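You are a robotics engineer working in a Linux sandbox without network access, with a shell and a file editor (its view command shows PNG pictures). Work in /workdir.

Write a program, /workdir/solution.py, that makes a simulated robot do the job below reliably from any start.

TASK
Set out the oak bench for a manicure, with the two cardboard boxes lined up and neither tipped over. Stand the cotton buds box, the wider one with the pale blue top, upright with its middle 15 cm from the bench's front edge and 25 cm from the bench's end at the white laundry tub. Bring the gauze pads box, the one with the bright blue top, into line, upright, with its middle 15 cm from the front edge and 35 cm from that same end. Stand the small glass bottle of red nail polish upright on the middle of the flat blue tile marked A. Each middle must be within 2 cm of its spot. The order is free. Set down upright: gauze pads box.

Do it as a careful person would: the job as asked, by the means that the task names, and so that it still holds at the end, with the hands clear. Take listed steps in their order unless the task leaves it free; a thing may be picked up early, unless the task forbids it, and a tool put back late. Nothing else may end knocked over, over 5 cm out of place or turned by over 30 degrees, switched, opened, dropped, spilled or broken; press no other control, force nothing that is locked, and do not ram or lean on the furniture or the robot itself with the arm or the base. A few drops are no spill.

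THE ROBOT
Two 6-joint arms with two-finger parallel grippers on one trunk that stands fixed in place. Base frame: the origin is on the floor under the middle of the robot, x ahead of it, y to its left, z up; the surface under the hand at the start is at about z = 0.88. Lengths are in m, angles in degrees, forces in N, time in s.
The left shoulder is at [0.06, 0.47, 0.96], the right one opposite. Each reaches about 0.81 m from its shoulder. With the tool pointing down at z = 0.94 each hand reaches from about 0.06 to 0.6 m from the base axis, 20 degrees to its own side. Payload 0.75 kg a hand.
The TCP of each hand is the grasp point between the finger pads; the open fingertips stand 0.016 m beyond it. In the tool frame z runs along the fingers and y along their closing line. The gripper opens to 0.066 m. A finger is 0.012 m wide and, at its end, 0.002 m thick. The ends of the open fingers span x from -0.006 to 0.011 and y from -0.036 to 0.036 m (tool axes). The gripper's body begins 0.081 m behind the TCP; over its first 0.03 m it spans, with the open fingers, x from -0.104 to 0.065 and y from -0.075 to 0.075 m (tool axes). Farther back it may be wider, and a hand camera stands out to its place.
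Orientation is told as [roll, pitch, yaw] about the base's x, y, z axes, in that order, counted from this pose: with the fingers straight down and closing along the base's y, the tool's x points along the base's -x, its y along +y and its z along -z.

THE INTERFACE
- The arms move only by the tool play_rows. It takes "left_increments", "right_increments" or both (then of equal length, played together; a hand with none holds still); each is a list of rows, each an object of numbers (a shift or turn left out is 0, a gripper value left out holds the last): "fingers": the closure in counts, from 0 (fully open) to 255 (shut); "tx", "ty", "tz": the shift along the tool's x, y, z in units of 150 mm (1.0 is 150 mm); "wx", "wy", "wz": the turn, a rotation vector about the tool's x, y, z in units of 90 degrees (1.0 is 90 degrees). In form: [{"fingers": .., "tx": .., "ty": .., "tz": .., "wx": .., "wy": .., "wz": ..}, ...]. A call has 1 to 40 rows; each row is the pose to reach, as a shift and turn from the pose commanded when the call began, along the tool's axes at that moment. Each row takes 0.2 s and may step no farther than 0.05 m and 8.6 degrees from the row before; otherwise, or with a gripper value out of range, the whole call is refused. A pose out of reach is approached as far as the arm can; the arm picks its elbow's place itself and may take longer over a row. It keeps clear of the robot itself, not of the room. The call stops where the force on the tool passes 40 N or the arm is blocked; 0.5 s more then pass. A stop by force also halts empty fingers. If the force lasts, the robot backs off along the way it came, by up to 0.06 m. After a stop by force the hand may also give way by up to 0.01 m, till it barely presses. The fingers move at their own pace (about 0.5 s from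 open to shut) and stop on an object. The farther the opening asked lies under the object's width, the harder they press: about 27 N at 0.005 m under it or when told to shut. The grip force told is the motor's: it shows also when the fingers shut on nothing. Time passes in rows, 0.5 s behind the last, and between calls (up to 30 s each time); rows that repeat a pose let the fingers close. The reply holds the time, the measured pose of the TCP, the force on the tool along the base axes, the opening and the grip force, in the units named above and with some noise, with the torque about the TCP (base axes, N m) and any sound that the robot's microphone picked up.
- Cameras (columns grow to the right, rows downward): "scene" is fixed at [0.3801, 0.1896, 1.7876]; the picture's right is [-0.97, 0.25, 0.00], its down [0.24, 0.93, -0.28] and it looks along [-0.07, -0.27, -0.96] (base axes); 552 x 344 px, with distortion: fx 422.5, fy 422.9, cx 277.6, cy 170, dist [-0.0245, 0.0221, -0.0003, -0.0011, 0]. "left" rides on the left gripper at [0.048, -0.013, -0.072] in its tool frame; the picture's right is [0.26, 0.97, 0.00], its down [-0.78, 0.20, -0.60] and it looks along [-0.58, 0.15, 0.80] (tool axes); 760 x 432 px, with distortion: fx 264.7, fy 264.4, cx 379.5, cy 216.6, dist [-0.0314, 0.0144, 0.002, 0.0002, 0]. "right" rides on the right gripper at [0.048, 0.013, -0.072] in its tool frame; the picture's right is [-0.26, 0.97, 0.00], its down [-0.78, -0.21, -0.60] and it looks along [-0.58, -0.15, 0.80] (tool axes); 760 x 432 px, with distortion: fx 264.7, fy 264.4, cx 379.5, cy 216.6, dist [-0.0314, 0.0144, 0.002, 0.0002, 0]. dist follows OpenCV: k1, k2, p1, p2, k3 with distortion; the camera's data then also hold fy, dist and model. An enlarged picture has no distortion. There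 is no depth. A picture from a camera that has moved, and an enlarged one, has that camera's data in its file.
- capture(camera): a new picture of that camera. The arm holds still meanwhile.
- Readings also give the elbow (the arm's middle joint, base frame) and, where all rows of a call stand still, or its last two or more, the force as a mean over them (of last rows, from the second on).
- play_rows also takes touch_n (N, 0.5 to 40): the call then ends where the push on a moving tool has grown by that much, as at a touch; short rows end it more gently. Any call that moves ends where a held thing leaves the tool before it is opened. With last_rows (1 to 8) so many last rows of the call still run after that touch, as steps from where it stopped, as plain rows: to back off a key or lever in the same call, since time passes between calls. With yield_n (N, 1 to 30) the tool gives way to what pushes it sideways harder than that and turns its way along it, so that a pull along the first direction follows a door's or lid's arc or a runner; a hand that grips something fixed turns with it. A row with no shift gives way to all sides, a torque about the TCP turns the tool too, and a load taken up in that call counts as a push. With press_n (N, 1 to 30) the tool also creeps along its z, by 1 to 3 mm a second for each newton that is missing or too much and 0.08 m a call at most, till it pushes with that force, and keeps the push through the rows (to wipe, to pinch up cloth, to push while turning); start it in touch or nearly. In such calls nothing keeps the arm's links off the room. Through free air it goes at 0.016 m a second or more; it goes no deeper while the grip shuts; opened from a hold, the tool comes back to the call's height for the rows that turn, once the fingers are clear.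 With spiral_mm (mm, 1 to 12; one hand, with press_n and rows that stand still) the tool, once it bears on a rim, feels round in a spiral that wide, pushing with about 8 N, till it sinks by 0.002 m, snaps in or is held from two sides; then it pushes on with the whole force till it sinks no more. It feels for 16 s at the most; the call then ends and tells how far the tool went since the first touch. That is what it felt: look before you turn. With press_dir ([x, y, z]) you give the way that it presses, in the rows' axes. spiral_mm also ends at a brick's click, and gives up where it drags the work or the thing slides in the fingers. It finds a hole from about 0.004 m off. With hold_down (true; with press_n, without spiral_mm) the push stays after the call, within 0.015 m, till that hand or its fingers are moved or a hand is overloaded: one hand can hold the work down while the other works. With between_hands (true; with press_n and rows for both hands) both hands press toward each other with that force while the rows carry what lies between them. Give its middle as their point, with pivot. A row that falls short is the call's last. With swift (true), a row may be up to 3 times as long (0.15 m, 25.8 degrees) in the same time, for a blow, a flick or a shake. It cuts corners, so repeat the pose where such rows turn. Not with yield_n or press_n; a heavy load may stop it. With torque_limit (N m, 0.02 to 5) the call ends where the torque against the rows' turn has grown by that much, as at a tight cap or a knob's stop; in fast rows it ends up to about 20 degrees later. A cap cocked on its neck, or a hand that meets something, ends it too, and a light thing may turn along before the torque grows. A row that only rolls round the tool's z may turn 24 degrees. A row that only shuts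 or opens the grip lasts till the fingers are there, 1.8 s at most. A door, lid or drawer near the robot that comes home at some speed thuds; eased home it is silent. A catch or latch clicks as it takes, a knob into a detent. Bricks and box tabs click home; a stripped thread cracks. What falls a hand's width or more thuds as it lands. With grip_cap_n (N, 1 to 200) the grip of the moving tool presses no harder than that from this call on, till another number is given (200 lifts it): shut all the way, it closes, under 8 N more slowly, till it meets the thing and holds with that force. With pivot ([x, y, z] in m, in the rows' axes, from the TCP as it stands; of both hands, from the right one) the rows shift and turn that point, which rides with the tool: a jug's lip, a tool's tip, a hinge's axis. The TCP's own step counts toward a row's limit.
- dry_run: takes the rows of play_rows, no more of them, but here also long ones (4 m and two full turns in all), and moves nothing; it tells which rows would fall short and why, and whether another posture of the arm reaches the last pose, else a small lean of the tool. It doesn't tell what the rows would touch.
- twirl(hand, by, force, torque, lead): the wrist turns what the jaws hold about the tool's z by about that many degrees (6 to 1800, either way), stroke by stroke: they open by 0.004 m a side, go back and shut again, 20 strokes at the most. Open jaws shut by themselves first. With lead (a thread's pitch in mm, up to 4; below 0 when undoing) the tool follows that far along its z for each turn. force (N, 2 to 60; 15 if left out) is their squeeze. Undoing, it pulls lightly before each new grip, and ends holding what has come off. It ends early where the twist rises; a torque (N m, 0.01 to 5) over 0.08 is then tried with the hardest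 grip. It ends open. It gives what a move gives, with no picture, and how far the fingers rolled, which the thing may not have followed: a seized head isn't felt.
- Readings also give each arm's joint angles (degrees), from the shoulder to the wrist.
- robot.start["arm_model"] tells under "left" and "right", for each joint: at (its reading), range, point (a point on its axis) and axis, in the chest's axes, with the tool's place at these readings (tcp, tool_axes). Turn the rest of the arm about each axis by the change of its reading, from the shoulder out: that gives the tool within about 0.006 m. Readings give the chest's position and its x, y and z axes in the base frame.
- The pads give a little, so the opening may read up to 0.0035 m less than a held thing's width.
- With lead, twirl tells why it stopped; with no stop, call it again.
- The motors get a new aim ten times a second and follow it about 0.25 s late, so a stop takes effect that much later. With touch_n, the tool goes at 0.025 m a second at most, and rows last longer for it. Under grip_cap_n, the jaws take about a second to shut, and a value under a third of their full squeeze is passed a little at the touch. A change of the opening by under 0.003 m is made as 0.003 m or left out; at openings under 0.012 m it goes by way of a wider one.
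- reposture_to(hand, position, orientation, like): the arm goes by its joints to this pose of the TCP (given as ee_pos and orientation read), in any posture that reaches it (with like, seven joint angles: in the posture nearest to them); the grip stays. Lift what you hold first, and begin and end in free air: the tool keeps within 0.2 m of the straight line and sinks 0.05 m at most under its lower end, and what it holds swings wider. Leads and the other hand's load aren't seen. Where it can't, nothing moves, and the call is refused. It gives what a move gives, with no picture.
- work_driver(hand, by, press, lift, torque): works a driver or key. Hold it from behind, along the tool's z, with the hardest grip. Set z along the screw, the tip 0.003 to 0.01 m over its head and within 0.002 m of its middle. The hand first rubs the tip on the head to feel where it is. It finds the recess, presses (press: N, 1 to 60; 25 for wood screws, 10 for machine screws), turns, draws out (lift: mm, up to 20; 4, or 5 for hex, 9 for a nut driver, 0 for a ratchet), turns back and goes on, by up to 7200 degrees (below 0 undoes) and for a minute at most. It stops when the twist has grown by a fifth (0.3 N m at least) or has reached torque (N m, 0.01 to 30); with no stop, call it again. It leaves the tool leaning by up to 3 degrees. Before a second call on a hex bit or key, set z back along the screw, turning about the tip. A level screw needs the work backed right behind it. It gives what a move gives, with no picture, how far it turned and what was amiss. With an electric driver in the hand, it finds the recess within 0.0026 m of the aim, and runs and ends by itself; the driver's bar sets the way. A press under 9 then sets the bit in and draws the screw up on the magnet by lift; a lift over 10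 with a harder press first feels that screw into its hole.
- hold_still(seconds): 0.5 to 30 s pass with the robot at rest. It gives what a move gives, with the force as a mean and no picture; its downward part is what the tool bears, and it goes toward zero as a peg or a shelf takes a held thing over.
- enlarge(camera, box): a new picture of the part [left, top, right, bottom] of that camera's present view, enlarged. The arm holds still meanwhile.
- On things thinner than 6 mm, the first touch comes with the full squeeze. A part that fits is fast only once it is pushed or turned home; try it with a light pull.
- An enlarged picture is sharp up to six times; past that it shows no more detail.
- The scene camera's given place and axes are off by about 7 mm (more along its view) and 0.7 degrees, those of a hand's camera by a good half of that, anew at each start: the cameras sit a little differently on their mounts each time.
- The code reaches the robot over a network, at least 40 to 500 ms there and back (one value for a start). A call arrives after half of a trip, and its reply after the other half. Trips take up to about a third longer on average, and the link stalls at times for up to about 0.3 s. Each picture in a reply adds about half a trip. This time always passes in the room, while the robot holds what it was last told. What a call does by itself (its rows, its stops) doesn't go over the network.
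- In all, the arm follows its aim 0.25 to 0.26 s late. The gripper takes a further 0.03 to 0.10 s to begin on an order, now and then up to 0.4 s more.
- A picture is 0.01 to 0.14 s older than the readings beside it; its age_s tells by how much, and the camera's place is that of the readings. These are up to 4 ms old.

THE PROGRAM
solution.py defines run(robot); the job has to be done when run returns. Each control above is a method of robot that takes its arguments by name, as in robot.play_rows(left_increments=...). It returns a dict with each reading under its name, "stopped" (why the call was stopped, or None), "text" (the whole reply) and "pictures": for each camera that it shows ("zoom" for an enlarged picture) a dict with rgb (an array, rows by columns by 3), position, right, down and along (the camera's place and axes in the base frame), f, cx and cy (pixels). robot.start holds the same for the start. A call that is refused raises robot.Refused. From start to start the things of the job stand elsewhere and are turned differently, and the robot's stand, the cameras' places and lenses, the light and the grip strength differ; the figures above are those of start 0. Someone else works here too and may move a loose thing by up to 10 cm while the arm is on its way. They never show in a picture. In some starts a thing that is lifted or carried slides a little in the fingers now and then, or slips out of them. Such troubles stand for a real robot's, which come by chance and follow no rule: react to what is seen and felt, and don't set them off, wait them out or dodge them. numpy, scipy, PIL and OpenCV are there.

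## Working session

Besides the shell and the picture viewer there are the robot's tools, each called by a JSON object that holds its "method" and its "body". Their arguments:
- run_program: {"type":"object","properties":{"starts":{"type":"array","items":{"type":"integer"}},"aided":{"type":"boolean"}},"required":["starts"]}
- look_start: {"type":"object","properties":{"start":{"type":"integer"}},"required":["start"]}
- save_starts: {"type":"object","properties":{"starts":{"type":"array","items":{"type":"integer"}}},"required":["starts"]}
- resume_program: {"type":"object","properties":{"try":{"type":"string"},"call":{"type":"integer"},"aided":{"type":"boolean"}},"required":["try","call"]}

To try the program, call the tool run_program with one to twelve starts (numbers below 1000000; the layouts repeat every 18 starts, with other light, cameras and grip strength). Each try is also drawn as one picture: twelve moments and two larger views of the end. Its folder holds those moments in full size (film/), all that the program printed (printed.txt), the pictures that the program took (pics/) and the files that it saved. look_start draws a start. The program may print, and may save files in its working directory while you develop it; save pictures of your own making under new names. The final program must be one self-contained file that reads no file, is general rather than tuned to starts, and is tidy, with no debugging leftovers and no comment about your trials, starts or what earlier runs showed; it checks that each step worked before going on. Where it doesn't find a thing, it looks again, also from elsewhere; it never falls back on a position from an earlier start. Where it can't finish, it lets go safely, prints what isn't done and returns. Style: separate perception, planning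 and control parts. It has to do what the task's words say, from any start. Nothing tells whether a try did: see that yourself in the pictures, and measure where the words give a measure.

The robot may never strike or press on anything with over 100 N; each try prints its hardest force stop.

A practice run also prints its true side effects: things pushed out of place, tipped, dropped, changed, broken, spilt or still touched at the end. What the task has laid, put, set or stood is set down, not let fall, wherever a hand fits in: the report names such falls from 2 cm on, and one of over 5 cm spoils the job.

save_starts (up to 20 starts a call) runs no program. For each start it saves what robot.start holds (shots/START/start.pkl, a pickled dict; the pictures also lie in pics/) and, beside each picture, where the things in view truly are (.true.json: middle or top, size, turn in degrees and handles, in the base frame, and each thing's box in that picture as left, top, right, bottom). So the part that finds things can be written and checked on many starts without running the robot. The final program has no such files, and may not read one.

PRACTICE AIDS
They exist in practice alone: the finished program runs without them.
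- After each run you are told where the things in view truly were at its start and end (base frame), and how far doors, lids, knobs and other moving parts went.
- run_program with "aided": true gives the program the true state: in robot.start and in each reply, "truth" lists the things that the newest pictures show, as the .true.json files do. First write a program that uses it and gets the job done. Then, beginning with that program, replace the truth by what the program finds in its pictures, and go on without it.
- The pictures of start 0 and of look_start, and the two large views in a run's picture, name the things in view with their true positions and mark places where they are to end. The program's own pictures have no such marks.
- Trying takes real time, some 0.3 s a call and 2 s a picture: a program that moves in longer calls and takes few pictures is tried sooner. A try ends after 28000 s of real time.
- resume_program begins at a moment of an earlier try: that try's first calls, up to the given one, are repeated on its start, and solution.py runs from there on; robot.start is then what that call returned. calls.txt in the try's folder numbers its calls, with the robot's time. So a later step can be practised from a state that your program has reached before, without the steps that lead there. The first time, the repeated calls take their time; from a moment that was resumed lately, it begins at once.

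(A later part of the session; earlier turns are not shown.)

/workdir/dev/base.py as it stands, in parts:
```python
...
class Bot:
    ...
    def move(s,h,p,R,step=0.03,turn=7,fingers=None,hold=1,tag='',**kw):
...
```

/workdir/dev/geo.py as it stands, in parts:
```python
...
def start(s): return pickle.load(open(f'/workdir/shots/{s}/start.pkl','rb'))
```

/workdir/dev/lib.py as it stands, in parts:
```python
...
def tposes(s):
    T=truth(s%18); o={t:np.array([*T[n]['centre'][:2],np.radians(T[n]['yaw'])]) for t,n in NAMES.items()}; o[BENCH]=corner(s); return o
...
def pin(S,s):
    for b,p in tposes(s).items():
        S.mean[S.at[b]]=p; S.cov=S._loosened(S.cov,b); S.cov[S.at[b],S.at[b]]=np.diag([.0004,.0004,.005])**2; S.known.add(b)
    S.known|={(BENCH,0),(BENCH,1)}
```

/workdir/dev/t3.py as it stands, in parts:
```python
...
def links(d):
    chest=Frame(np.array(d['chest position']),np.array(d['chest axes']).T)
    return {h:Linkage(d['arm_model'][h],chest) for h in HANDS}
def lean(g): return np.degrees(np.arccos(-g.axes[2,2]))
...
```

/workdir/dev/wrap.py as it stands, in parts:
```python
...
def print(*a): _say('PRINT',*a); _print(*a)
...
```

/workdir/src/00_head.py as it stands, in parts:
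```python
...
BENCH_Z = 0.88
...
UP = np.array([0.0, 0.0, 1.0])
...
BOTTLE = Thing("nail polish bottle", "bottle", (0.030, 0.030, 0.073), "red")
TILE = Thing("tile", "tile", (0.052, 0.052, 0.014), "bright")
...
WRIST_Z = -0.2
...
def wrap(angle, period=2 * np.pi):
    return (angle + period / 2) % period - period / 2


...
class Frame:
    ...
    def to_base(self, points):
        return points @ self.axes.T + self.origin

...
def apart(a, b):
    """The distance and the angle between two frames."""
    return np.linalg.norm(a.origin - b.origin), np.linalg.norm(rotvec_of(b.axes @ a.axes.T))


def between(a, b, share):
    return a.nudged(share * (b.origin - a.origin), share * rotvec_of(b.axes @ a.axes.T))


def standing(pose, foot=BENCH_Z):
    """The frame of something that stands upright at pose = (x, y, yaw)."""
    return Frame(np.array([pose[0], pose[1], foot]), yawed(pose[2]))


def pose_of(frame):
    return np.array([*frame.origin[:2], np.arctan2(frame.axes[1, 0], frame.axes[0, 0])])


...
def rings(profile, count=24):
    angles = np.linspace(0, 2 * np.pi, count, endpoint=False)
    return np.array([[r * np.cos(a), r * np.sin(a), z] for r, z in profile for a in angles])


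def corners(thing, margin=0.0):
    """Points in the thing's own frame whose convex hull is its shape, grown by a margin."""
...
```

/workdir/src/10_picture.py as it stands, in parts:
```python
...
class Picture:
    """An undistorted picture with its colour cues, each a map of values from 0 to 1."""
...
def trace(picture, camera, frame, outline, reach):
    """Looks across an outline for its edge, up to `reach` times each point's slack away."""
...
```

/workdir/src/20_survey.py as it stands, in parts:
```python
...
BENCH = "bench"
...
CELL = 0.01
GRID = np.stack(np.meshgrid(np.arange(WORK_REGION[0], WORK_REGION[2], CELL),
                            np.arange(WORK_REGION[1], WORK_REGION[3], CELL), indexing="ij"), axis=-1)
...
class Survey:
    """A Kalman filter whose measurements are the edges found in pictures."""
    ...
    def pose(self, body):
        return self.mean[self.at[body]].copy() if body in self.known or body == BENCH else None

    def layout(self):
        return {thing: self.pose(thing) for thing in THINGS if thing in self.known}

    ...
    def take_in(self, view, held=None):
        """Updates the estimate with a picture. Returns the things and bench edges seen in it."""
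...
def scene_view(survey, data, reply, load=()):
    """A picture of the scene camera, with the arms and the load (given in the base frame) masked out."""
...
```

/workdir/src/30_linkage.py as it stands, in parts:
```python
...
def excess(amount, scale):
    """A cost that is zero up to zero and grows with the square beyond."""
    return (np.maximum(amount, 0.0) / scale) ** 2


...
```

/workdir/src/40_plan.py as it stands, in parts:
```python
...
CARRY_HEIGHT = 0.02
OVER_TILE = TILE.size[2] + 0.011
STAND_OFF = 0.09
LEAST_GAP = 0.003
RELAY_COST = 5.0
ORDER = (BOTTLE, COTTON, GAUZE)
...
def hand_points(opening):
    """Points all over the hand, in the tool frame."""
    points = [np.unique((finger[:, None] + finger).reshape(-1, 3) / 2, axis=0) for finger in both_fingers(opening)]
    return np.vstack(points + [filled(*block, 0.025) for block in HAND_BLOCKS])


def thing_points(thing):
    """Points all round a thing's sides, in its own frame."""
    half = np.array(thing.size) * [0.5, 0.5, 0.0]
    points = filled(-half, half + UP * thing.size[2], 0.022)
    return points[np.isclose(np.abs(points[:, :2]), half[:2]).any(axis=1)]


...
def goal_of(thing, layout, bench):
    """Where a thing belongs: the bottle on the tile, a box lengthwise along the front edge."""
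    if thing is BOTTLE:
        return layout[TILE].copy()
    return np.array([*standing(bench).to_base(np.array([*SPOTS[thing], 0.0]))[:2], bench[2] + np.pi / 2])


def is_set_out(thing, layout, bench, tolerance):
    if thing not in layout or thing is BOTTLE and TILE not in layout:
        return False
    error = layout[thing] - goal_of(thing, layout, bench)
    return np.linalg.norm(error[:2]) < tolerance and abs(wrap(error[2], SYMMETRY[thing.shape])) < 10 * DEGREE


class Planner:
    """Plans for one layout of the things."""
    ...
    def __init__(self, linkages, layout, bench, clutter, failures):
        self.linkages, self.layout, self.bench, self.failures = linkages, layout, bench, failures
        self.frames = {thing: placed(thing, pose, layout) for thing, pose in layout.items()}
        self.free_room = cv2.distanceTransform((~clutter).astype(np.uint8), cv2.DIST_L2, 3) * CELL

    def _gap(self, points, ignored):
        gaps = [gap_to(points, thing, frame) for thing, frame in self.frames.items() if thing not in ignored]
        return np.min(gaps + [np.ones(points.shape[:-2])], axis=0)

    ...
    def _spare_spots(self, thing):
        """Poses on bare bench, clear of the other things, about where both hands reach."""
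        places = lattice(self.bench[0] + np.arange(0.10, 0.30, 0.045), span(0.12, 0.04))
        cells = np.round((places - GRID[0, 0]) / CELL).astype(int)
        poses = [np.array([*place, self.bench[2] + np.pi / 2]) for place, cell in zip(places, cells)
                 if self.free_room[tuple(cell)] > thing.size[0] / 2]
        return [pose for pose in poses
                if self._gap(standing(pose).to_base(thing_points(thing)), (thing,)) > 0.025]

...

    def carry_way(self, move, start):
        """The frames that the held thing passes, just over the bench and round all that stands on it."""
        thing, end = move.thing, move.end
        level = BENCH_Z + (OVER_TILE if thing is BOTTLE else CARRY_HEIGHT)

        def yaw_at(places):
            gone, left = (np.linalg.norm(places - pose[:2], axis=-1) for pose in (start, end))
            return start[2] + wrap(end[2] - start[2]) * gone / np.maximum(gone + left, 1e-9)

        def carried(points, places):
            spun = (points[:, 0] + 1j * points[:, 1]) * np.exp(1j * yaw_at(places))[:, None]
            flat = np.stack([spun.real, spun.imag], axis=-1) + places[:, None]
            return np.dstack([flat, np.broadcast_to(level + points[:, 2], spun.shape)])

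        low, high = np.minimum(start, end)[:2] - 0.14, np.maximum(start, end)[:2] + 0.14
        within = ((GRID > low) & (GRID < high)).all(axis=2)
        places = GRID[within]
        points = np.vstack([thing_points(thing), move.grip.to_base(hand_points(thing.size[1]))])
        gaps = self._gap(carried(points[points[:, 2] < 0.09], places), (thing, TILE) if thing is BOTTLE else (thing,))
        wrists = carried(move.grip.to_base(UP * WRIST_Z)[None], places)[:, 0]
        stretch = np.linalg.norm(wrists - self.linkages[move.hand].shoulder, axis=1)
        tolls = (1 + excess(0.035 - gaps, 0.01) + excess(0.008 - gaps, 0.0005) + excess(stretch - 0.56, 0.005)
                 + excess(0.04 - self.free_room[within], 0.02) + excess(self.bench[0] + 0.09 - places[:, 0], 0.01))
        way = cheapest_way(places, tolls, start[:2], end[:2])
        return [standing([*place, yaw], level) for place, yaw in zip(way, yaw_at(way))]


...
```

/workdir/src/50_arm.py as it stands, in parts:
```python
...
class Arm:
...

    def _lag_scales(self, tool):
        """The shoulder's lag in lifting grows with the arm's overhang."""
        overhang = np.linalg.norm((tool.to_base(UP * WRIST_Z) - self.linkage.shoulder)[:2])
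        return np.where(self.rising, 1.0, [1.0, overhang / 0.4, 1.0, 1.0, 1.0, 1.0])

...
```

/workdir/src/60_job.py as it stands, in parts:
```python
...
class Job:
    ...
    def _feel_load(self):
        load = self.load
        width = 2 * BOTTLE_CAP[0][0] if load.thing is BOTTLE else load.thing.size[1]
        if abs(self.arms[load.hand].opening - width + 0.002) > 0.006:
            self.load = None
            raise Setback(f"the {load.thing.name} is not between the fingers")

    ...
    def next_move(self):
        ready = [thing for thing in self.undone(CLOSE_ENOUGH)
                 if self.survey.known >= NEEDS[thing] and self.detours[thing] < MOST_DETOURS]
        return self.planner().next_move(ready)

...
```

View /workdir/dev/t.png

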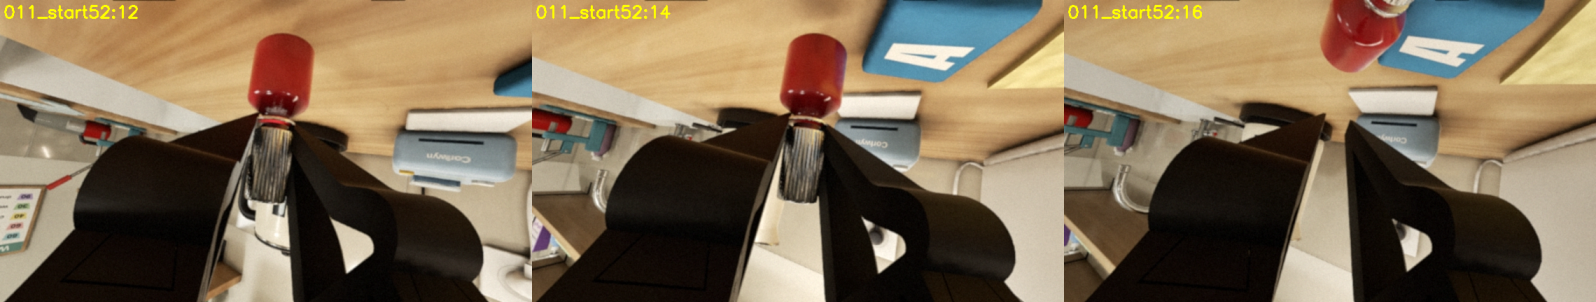

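```bash
cd /workdir && cat > dev/slips.py <<'E'
import glob,re,sys
for f in sorted(glob.glob('/workdir/runs/0*/trace.txt')):
    run=f.split('/')[-2]
    if len(sys.argv)>1 and run[:3]<sys.argv[1]: continue
    L=open(f).read().split('\n'); plan=None; last=None; hold=None; n=0; out=[]
    for l in L:
        if l.startswith('PLAN'): plan=l.split('grip')[0][5:]; n+=1
        if l.startswith('  #'): last=l
        if l.startswith('  HOLD'): hold=l.strip()
        if l.startswith('PRINT Setback') and ('fingers' in l or 'left the tool' in l):
            m=re.search(r'w([\d.]+) g([\d.]+)',last)
            out.append(f"   {plan[:32]:32s} w{m[1]} g{m[2]} {hold} {'LEFT' if 'left the tool' in l else ''}")
    print(run,n-1,'moves'); 
    for o in out: print(o)
E
python dev/slips.py 006 | cut -c1-130
```

```text
007_start0 0 moves
008_start0 3 moves
008_start1 9 moves
008_start6 4 moves
009_start11 5 moves
009_start16 4 moves
009_start2 3 moves
009_start3 4 moves
009_start4 4 moves
009_start8 5 moves
010_start11 5 moves
   nail polish bottle right lean30  w0.0179 g9.3 HOLD [-2.0, 0.5, 30.7] [0.6, 0.5, 0.1] 
   cotton buds box left lean21      w0.039 g7.6 HOLD [0.8, -0.3, 21.1] [-0.2, 0.3, 1.0] 
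010_start2 4 moves
   cotton buds box right lean28     w0.0392 g7.9 HOLD [0.4, 0.1, 11.1] [-0.7, 2.0, 0.2] 
   gauze pads box right lean28      w0.0389 g9.0 HOLD [1.2, 0.1, 9.2] [0.1, 7.0, -0.3] 
010_start43 4 moves
   gauze pads box left lean35       w0.0389 g8.3 HOLD [-1.9, -0.2, 16.5] [0.3, 0.4, 0.3] 
010_start45 3 moves
010_start46 3 moves
010_start48 3 moves
010_start49 5 moves
   cotton buds box right lean28     w0.0389 g9.3 HOLD [1.6, 0.1, 7.0] [-0.2, 5.0, 0.3] 
010_start50 4 moves
   nail polish bottle right lean40  w0.0178 g8.3 HOLD [-0.2, -0.0, 20.2] [-0.4, 0.1, 0.0] 
010_start51 3 moves
010_start8 4 moves
011_start52 6 moves
   nail polish bottle left lean50   w0.0156 g7.8 HOLD [-1.5, 0.0, 20.4] [-0.0, 2.5, 0.0] 
   nail polish bottle left lean50   w0.0131 g0.1 HOLD None 
   cotton buds box left lean21      w0.0388 g9.3 HOLD [2.1, 0.0, 20.1] [-0.0, -0.2, -0.0] 
   cotton buds box right lean35     w0.0388 g8.3 HOLD [-2.7, 0.0, 18.2] [0.0, 1.3, 0.0] 
011_start53 3 moves
011_start54 4 moves
   gauze pads box left lean42       w0.0391 g7.8 HOLD [-1.7, 0.0, 18.0] [-0.0, 0.9, 0.0] 
011_start55 4 moves
011_start56 3 moves
011_start57 4 moves
011_start58 3 moves
011_start59 4 moves
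011_start60 5 moves
011_start61 4 moves
   cotton buds box right lean42     w0.0389 g8.3 HOLD [-2.1, 0.0, 21.8] [0.0, 0.9, 0.0] 
011_start62 5 moves
   cotton buds box right lean49     w0.0391 g9.5 HOLD [-0.7, -0.0, -7.1] [-0.0, 0.2, -0.0] 
011_start65 5 moves
```

View /workdir/runs/011_start52/film.png

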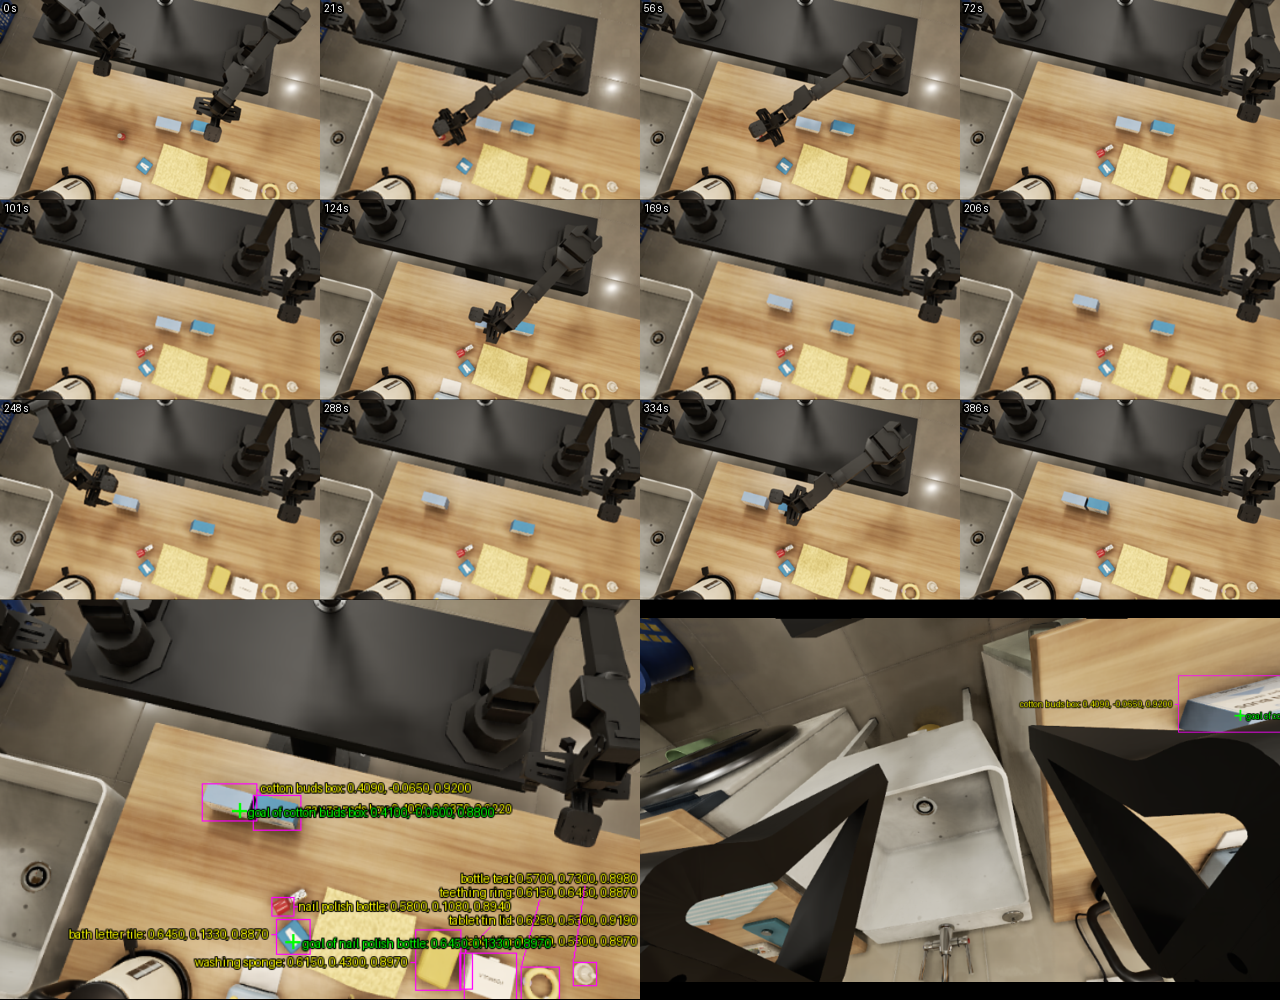

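```bash
cd /workdir && cp -r src dev/src_v2 && python - <<'E'
import re
p='src/40_plan.py'; s=open(p).read()
a=s.index('    def carry_way(self, move, start):')
new='''    def _gates(self, move, start):
        """The places by which a move may come to its end, and a fee for each.

        The bottle goes onto the tile over the middle of a side, best along the closing line:
        should it slide down on the rim, the pads then keep it from toppling.
        """
        if move.thing is not BOTTLE or not move.to_goal or np.linalg.norm(start[:2] - move.end[:2]) < GATE - 0.006:
            return move.end[None, :2], 0.0
        sides = self.layout[TILE][2] + np.arange(4) * np.pi / 2
        return move.end[:2] + GATE * np.column_stack([np.cos(sides), np.sin(sides)]), np.cos(sides - move.end[2]) ** 2

    def carry_way(self, move, start):
        """The frames that the held thing passes, just over the bench and round all that stands on it."""
        thing, end = move.thing, move.end
        level = BENCH_Z + (OVER_TILE if thing is BOTTLE else CARRY_HEIGHT)

        def yaw_at(places):
            gone, left = (np.linalg.norm(places - pose[:2], axis=-1) for pose in (start, end))
            return start[2] + wrap(end[2] - start[2]) * gone / np.maximum(gone + left, 1e-9)

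        def carried(points, places):
            spun = (points[:, 0] + 1j * points[:, 1]) * np.exp(1j * yaw_at(places))[:, None]
            flat = np.stack([spun.real, spun.imag], axis=-1) + places[:, None]
            return np.dstack([flat, np.broadcast_to(level + points[:, 2], spun.shape)])

        low, high = np.minimum(start, end)[:2] - 0.14, np.maximum(start, end)[:2] + 0.14
        within = ((GRID > low) & (GRID < high)).all(axis=2)
        places = GRID[within]
        points = np.vstack([thing_points(thing) - UP * (level - BENCH_Z),
                            move.grip.to_base(hand_points(thing.size[1]))])
        gaps = self._gap(carried(points[points[:, 2] < 0.09], places), (thing,))
        wrists = carried(move.grip.to_base(UP * WRIST_Z)[None], places)[:, 0]
        stretch = np.linalg.norm(wrists - self.linkages[move.hand].shoulder, axis=1)
        tolls = (1 + excess(0.035 - gaps, 0.01) + excess(0.008 - gaps, 0.0005) + excess(stretch - 0.56, 0.005)
                 + excess(0.04 - self.free_room[within], 0.02) + excess(self.bench[0] + 0.09 - places[:, 0], 0.01))
        way = cheapest_way(places, tolls, start[:2], *self._gates(move, start))
        way = np.vstack([way, end[:2]])
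        return [standing([*place, yaw], level) for place, yaw in zip(way, yaw_at(way))]


def cheapest_way(places, tolls, start, ends, fees):
    """A smooth line from the start to one of the ends, over grid places that each take a toll by the metre."""
    tree = KDTree(places)
    a, b = tree.query_pairs(2.3 * CELL, output_type="ndarray").T
    weights = np.linalg.norm(places[a] - places[b], axis=1) * (tolls[a] + tolls[b])
    first, lasts = tree.query(start)[1], tree.query(ends)[1]
    graph = sparse.coo_matrix((weights, (a, b)), shape=(len(places),) * 2)
    costs, toward_start = dijkstra(graph, directed=False, indices=first, return_predecessors=True)
    best = np.argmin(costs[lasts] + fees)
    way, cell = [ends[best]], lasts[best]
    while cell != first and (cell := toward_start[cell]) != first:
        way.append(places[cell])
    way = np.array([start, *way[::-1]])
    for _ in range(2):
        way[1:-1] = (way[:-2] + 2 * way[1:-1] + way[2:]) / 4
    return way


def next_leg(thing, way):
    """A way up to its next stop. The bottle stops just before and just after the tile's rim, never over it."""
    stops = (0.0, 0.014, GATE, 0.15, 0.27) if thing is BOTTLE else (0.0, 0.05, 0.16, 0.27)
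    steps = [apart(a, b)[0] for a, b in zip(way, way[1:])]
    left = np.append(np.cumsum(steps[::-1])[::-1], 0.0)
    stop = max((stop for stop in stops if stop < left[0] - 0.007), default=0.0)
    last = np.argmax(left <= stop + 1e-6)
    return [*way[1:last], between(way[last - 1], way[last], (left[last - 1] - stop) / steps[last - 1])]
'''
s=s[:a]+new
s=s.replace('STAND_OFF = 0.09\n','GATE = (TILE.size[0] + BOTTLE.size[0]) / 2 + 0.013\nSTAND_OFF = 0.09\n')
open(p,'w').write(s)
E
cat dev/t3.py; cat dev/t4.py
```

```text
from lib import *
def links(d):
    chest=Frame(np.array(d['chest position']),np.array(d['chest axes']).T)
    return {h:Linkage(d['arm_model'][h],chest) for h in HANDS}
def lean(g): return np.degrees(np.arccos(-g.axes[2,2]))
if __name__=='__main__':
  for s in (map(int,sys.argv[1:]) if len(sys.argv)>1 else range(18)):
    d=start(s); L=links(d); T=tposes(s); bench=T.pop(BENCH); t0=time.time()
    S=Survey(Picture(d['pictures']['scene'])); pin(S,s); S.take_in(scene_view(S,d['pictures']['scene'],d))
    out=[]
    for k in range(8):
        undone=[t for t in ORDER if not is_set_out(t,T,bench,.012)]
        if not undone: break
        P=Planner(L,dict(T),bench,S.clutter,[]); m=P.next_move(undone)
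        if m is None: out.append('STUCK'); break
        way=P.carry_way(m,m.start)
        pts=np.vstack([thing_points(m.thing),m.grip.to_base(hand_points(m.thing.size[1]))])
        gap=min(P._gap(f.to_base(pts),(m.thing,)) for f in way); st=max(L[m.hand].strain(f@m.grip) for f in way)
        out.append(f"{short([m.thing])}{m.hand[0].upper()} l{lean(m.grip):.0f} o{m.grip.origin[0]*1e3:.0f} c{m.cost:.1f} g{gap*1e3:.0f} s{st:.1f}"+('' if m.to_goal else f' via({m.end[0]:.2f},{m.end[1]:.2f})'))
        T[m.thing]=m.end
    print(s,' | '.join(out),f'{time.time()-t0:.1f}s')
# planner under random displacement of one thing just before its pick
from t3 import *
from multiprocessing import Pool
CACHE={}
def setup(s):
    if s not in CACHE:
        d=start(s); S=Survey(Picture(d['pictures']['scene'])); pin(S,s); S.take_in(scene_view(S,d['pictures']['scene'],d)); CACHE[s]=(links(d),S.clutter)
    return CACHE[s]
def trial(k):
    rng=np.random.default_rng(k); s=k%18; L,cl=setup(s); T=tposes(s); bench=T.pop(BENCH)
    victim=[COTTON,GAUZE,BOTTLE,COTTON,GAUZE,BOTTLE,TILE][rng.integers(7)]; done=False; out=[]; bad=False; worst=0
    for n in range(10):
        undone=[t for t in ORDER if not is_set_out(t,T,bench,.012)]
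        if not undone: break
        P=Planner(L,dict(T),bench,cl,[]); m=P.next_move(undone)
        if m is None: out.append('STUCK'); bad=True; break
        if not done and (m.thing is victim or victim is TILE):
            done=True
            for _ in range(100):
                a=rng.uniform(0,7); p=T[victim]+[*(rng.uniform(.04,.1)*np.array([np.cos(a),np.sin(a)])),rng.uniform(-.35,.35)]
                if P._gap(standing(p).to_base(thing_points(victim)),(victim,))>.01 and bench[0]+.05<p[0]<bench[0]+.44: break
            T[victim]=p; out.append(f'[{short([victim])}->{p[0]:.3f},{p[1]:.3f},{p[2]/DEGREE:.0f}]'); continue
        way=P.carry_way(m,m.start)
        pts=np.vstack([thing_points(m.thing),m.grip.to_base(hand_points(m.thing.size[1]))])
        gap=min(P._gap(f.to_base(pts),(m.thing,)) for f in way); st=max(L[m.hand].strain(f@m.grip,True) for f in way)
        bad|=gap<.003 or np.isinf(st)
        out.append(f"{short([m.thing])}{m.hand[0].upper()} l{lean(m.grip):.0f} o{m.grip.origin[0]*1e3:.0f} c{m.cost:.0f} g{gap*1e3:.0f} s{st:.0f}"+('' if m.to_goal else f' via({m.end[0]:.2f},{m.end[1]:.2f})'))
        T[m.thing]=m.end
    else: bad=True; out.append('LOOP')
    return k,bad,' | '.join(out)
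if __name__=='__main__':
    a,b=map(int,sys.argv[1:3])
    with Pool() as p: R=p.map(trial,range(a,b))
    for k,bad,o in R:
        if bad: print(k,k%18,o[-200:])
    print(sum(r[1] for r in R),'bad of',len(R),'stuck',sum('STUCK' in r[2] for r in R),'loop',sum('LOOP' in r[2] for r in R))
```

```bash
cd /workdir && python - <<'E'
p='src/40_plan.py'; s=open(p).read()
s=s.replace('''    half = np.array(thing.size) * [0.5, 0.5, 0.0]
''','''    if thing is BOTTLE:
        return rings([(thing.size[0] / 2, z) for z in np.linspace(0.0, thing.size[2], 5)], 12)
    half = np.array(thing.size) * [0.5, 0.5, 0.0]
''')
s=s.replace('''        self.free_room = cv2.distanceTransform((~clutter).astype(np.uint8), cv2.DIST_L2, 3) * CELL
''','''        self.clutter_gaps = cv2.distanceTransform((~clutter).astype(np.uint8), cv2.DIST_L2, 3) * CELL

    def _free_room(self, places):
        """How far the bench is bare round each of some places."""
        cells = np.clip(np.round((places - GRID[0, 0]) / CELL).astype(int), 0, np.array(GRID.shape[:2]) - 1)
        return self.clutter_gaps[tuple(cells.T)]
''')
s=s.replace('''        cells = np.round((places - GRID[0, 0]) / CELL).astype(int)
        poses = [np.array([*place, self.bench[2] + np.pi / 2]) for place, cell in zip(places, cells)
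                 if self.free_room[tuple(cell)] > thing.size[0] / 2]
''','''        poses = [np.array([*place, self.bench[2] + np.pi / 2])
                 for place in places[self._free_room(places) > thing.size[0] / 2]]
''')
s=s.replace('''            return move.end[None, :2], 0.0
''','''            return move.end[None, :2], np.zeros(1)
''')
s=s.replace('''        within = ((GRID > low) & (GRID < high)).all(axis=2)
        places = GRID[within]
''','''        gates, fees = self._gates(move, start)
        places = np.vstack([start[:2], gates, GRID[((GRID > low) & (GRID < high)).all(axis=2)]])
''')
s=s.replace('''excess(0.04 - self.free_room[within], 0.02) + excess(self.bench[0] + 0.09 - places[:, 0], 0.01))
        way = cheapest_way(places, tolls, start[:2], *self._gates(move, start))
        way = np.vstack([way, end[:2]])
''','''excess(0.04 - self._free_room(places), 0.02) + excess(self.bench[0] + 0.09 - places[:, 0], 0.01))
        way = np.vstack([cheapest_way(places, tolls, fees), end[:2]])
''')
a=s.index('def cheapest_way'); b=s.index('def next_leg')
s=s[:a]+'''def cheapest_way(places, tolls, fees):
    """A smooth line over places that each take a toll by the metre.

    It leads from the first place to one of those that follow it in the list and have a fee.
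    """
    a, b = KDTree(places).query_pairs(2.3 * CELL, output_type="ndarray").T
    weights = np.linalg.norm(places[a] - places[b], axis=1) * (tolls[a] + tolls[b]) + 1e-9
    graph = sparse.coo_matrix((weights, (a, b)), shape=(len(places),) * 2)
    costs, toward_start = dijkstra(graph, directed=False, indices=0, return_predecessors=True)
    route = [1 + np.argmin(costs[1:1 + len(fees)] + fees)]
    while route[-1]:
        route.append(max(0, toward_start[route[-1]]))
    way = places[route[::-1]]
    for _ in range(2):
        way[1:-1] = (way[:-2] + 2 * way[1:-1] + way[2:]) / 4
    return way


'''+s[b:]
open(p,'w').write(s)

p='src/50_arm.py'; s=open(p).read()
s=s.replace('''    def _lag_scales(self, tool):''','''    def holds(self, width):
        """Tells whether the fingers press on something of about that width."""
        return abs(self.opening - width + 0.002) < 0.006 and self.rig.reply[self.hand + "_grasp_force"] > 2.0

    def _lag_scales(self, tool):''')
open(p,'w').write(s)
p='src/60_job.py'; s=open(p).read()
s=s.replace('''        if abs(self.arms[load.hand].opening - width + 0.002) > 0.006:
''','''        if not self.arms[load.hand].holds(width):
''')
open(p,'w').write(s)
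E
dev/build.sh; cd dev; cat lib.py | head -40; cat > t5.py <<'E'
from t3 import *
ims=[]
for s in range(18):
    d=start(s); L=links(d); T=tposes(s); bench=T.pop(BENCH)
    S=Survey(Picture(d['pictures']['scene'])); pin(S,s); S.take_in(scene_view(S,d['pictures']['scene'],d))
    im=np.full((300,300,3),255,np.uint8); c=T[TILE][:2]
    def px(p): return (int(150-(p[1]-c[1])*600),int(100-(p[0]-c[0])*600))
    for g in GRID[S.clutter]: cv2.circle(im,px(g),2,(200,200,200),-1)
    for k in range(6):
        undone=[t for t in ORDER if not is_set_out(t,T,bench,.012)]
        P=Planner(L,dict(T),bench,S.clutter,[]); m=P.next_move(undone)
        if m.thing is BOTTLE and m.to_goal: break
        T[m.thing]=m.end
    for t in T:
        h=cv2.convexHull(np.array([px(p) for p in standing(T[t]).to_base(corners(t))])); cv2.polylines(im,[h],True,(255,0,0))
    here=m.start; n=0; mx=0
    while np.linalg.norm(here[:2]-m.end[:2])>.008 and n<14:
        leg=next_leg(BOTTLE,P.carry_way(m,here)); n+=1
        mx=max(mx,*[L[m.hand].stretch(f@m.grip) for f in leg])
        cv2.polylines(im,[np.array([px(here)]+[px(f.origin) for f in leg])],False,(0,0,255)); here=pose_of(leg[-1]); cv2.circle(im,px(here),2,(0,0,0),-1)
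    cv2.line(im,px(here),px(here[:2]-.1*np.array([np.cos(here[2]),np.sin(here[2])])),(0,160,0),2)
    cv2.putText(im,f'{s} {m.hand[0]} l{lean(m.grip):.0f} n{n} st{mx:.3f} x{c[0]:.2f}',(3,14),0,.5,(0,0,0)); ims.append(im[:260])
cv2.imwrite('t.png',np.vstack([np.hstack(ims[i:i+6]) for i in (0,6,12)]))
E
python t5.py
```

```text
import sys,glob,pickle,time,json; sys.path.insert(0,'/workdir/dev')
for _f in sorted(glob.glob('/workdir/src/[0-8]*.py')): exec(compile(open(_f).read(),_f,'exec'))
from geo import start,truth
from mont import mont
np.set_printoptions(suppress=True,linewidth=200,precision=1)
NAMES={COTTON:'cotton buds box',GAUZE:'gauze pads box',BOTTLE:'nail polish bottle',TILE:'bath letter tile'}
def corner(s):
    s%=18
    return np.array([.26 if s in(11,16) else .21,{2:-.51,3:-.51,9:-.51,17:-.51,7:-.41,11:-.41,12:-.41,8:-.36,16:-.31}.get(s,-.46),0])
def tposes(s):
    T=truth(s%18); o={t:np.array([*T[n]['centre'][:2],np.radians(T[n]['yaw'])]) for t,n in NAMES.items()}; o[BENCH]=corner(s); return o
def draw(S,view,seen=None):
    P=view.picture; m=np.clip(P.rgb[...,::-1]*(.55+.45*P.clear[...,None]),0,255).astype(np.uint8).copy(); cam=S.camera(view,S.mean)
    for b in (*THINGS,BENCH):
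        if S.pose(b) is None: continue
        F=S.frame(b); eye=F.to_own(cam.origin)
        for k,o in enumerate([bench_outline(eye,0),bench_outline(eye,1)] if b==BENCH else thing_outlines(b,eye)):
            ok=seen is None or ((b,k) if b==BENCH else b) in seen
            for u in P.project(cam,F.to_base(o.points)):
                if np.abs(u).max()<2000: cv2.circle(m,(int(round(u[0])),int(round(u[1]))),1,(0,200,0) if ok else (255,0,255),-1)
    o=np.zeros((432,760,3),np.uint8); o[:min(432,m.shape[0]),:min(760,m.shape[1])]=m[:432,:760]; return o
def short(seen): return ''.join(sorted((('F','E')[b[1]] if isinstance(b,tuple) else {COTTON:'c',GAUZE:'g',TILE:'t',BOTTLE:'b'}[b]) for b in seen))
def pin(S,s):
    for b,p in tposes(s).items():
        S.mean[S.at[b]]=p; S.cov=S._loosened(S.cov,b); S.cov[S.at[b],S.at[b]]=np.diag([.0004,.0004,.005])**2; S.known.add(b)
    S.known|={(BENCH,0),(BENCH,1)}
```

View /workdir/dev/t.png

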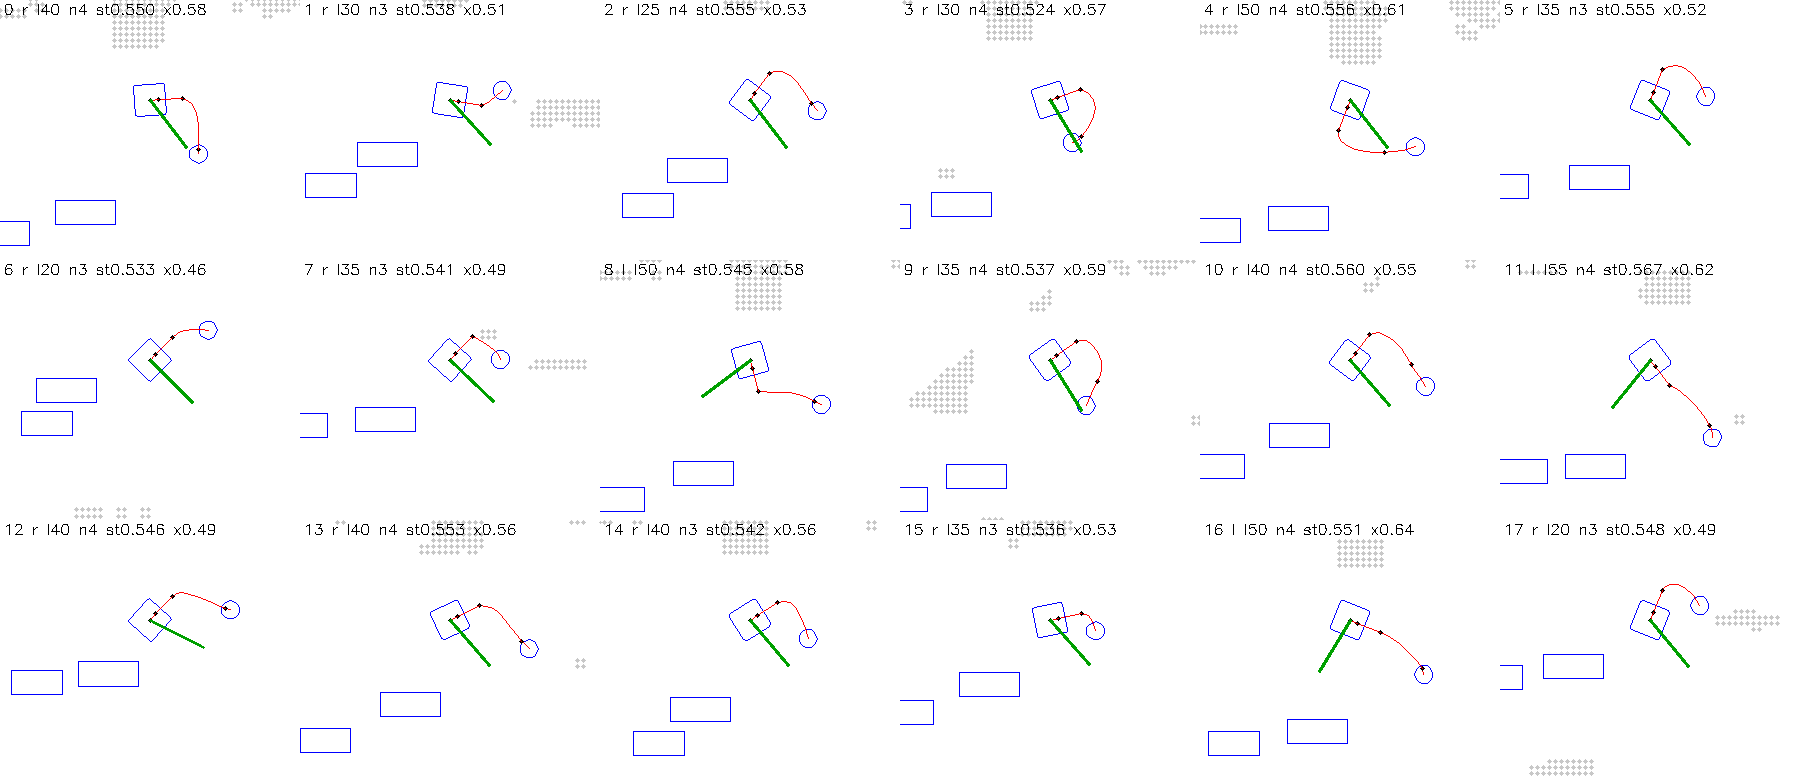

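```bash
cd /workdir; cat dev/sum.py; cd dev; python t4.py 0 200 | tail -8 | cut -c1-250
```

```text
# python sum.py PREFIX : per run: final estimate, setbacks, plans, lookouts
from v import *
import os,re
for run in sorted(map(os.path.basename,sum((glob.glob(f'/workdir/runs/{p}*') for p in sys.argv[1:]),[]))):
    s=int(run.split('start')[1]); LK=looks(run); c=corner(s); S=survey_of(LK[-1]); T={}
    for lk in LK: T.update(tr_of(lk))
    B=standing(S.pose(BENCH)); txt=''
    for t in (COTTON,GAUZE):
        if t in S.known: e=(B.to_own(S.frame(t).origin)[:2]-SPOTS[t])*1e3; txt+=f" {short([t])}({e[0]:.0f},{e[1]:.0f})"
        if t in T: e=(np.array(T[t]['centre'][:2])-c[:2]-SPOTS[t])*1e3; txt+=f"/({e[0]:.0f},{e[1]:.0f})"
    ev=[]; sv=0
    for l in open(f'/workdir/runs/{run}/trace.txt'):
        w=l.split()
        if l.startswith('PLAN') and w[1]!='None': ev.append({'n':'b'}.get(w[1][0],w[1][0])+w[4][0].upper()+w[5][4:]+('' if w[-1]=='True' else '~'))
        if l.startswith('SURVEY'): sv=1
        if l.startswith('PLAN'): sv=0
        if sv and l.startswith('  look') and w[1] in HANDS: ev.append('LO')
        if l.startswith('  HOLD'): hold=l
        if l.startswith('PRINT'): ev.append('!slid'+(hold.split()[3][:-1] if 'None' not in hold else 'None') if 'fingers took' in l else '!'+l[15:].strip()[-32:])
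        if 'Traceback' in l: ev.append('CRASH')
    print(run[:4]+run[9:],f'L{s%18}',txt,*ev)
71 17 31,0.12) | gL l7 o0 c2 g179 s0 via(0.31,0.08) | gL l7 o0 c2 g179 s0 via(0.31,0.12) | gL l7 o0 c2 g179 s0 via(0.31,0.08) | gL l7 o0 c2 g179 s0 via(0.31,0.12) | gL l7 o0 c2 g179 s0 via(0.31,0.08) | LOOP
89 17 31,0.12) | gL l7 o0 c2 g187 s0 via(0.31,0.08) | gL l7 o0 c2 g187 s0 via(0.31,0.12) | gL l7 o0 c2 g187 s0 via(0.31,0.08) | gL l7 o0 c2 g187 s0 via(0.31,0.12) | gL l7 o0 c2 g187 s0 via(0.31,0.08) | LOOP
2 bad of 200 stuck 0 loop 2
```

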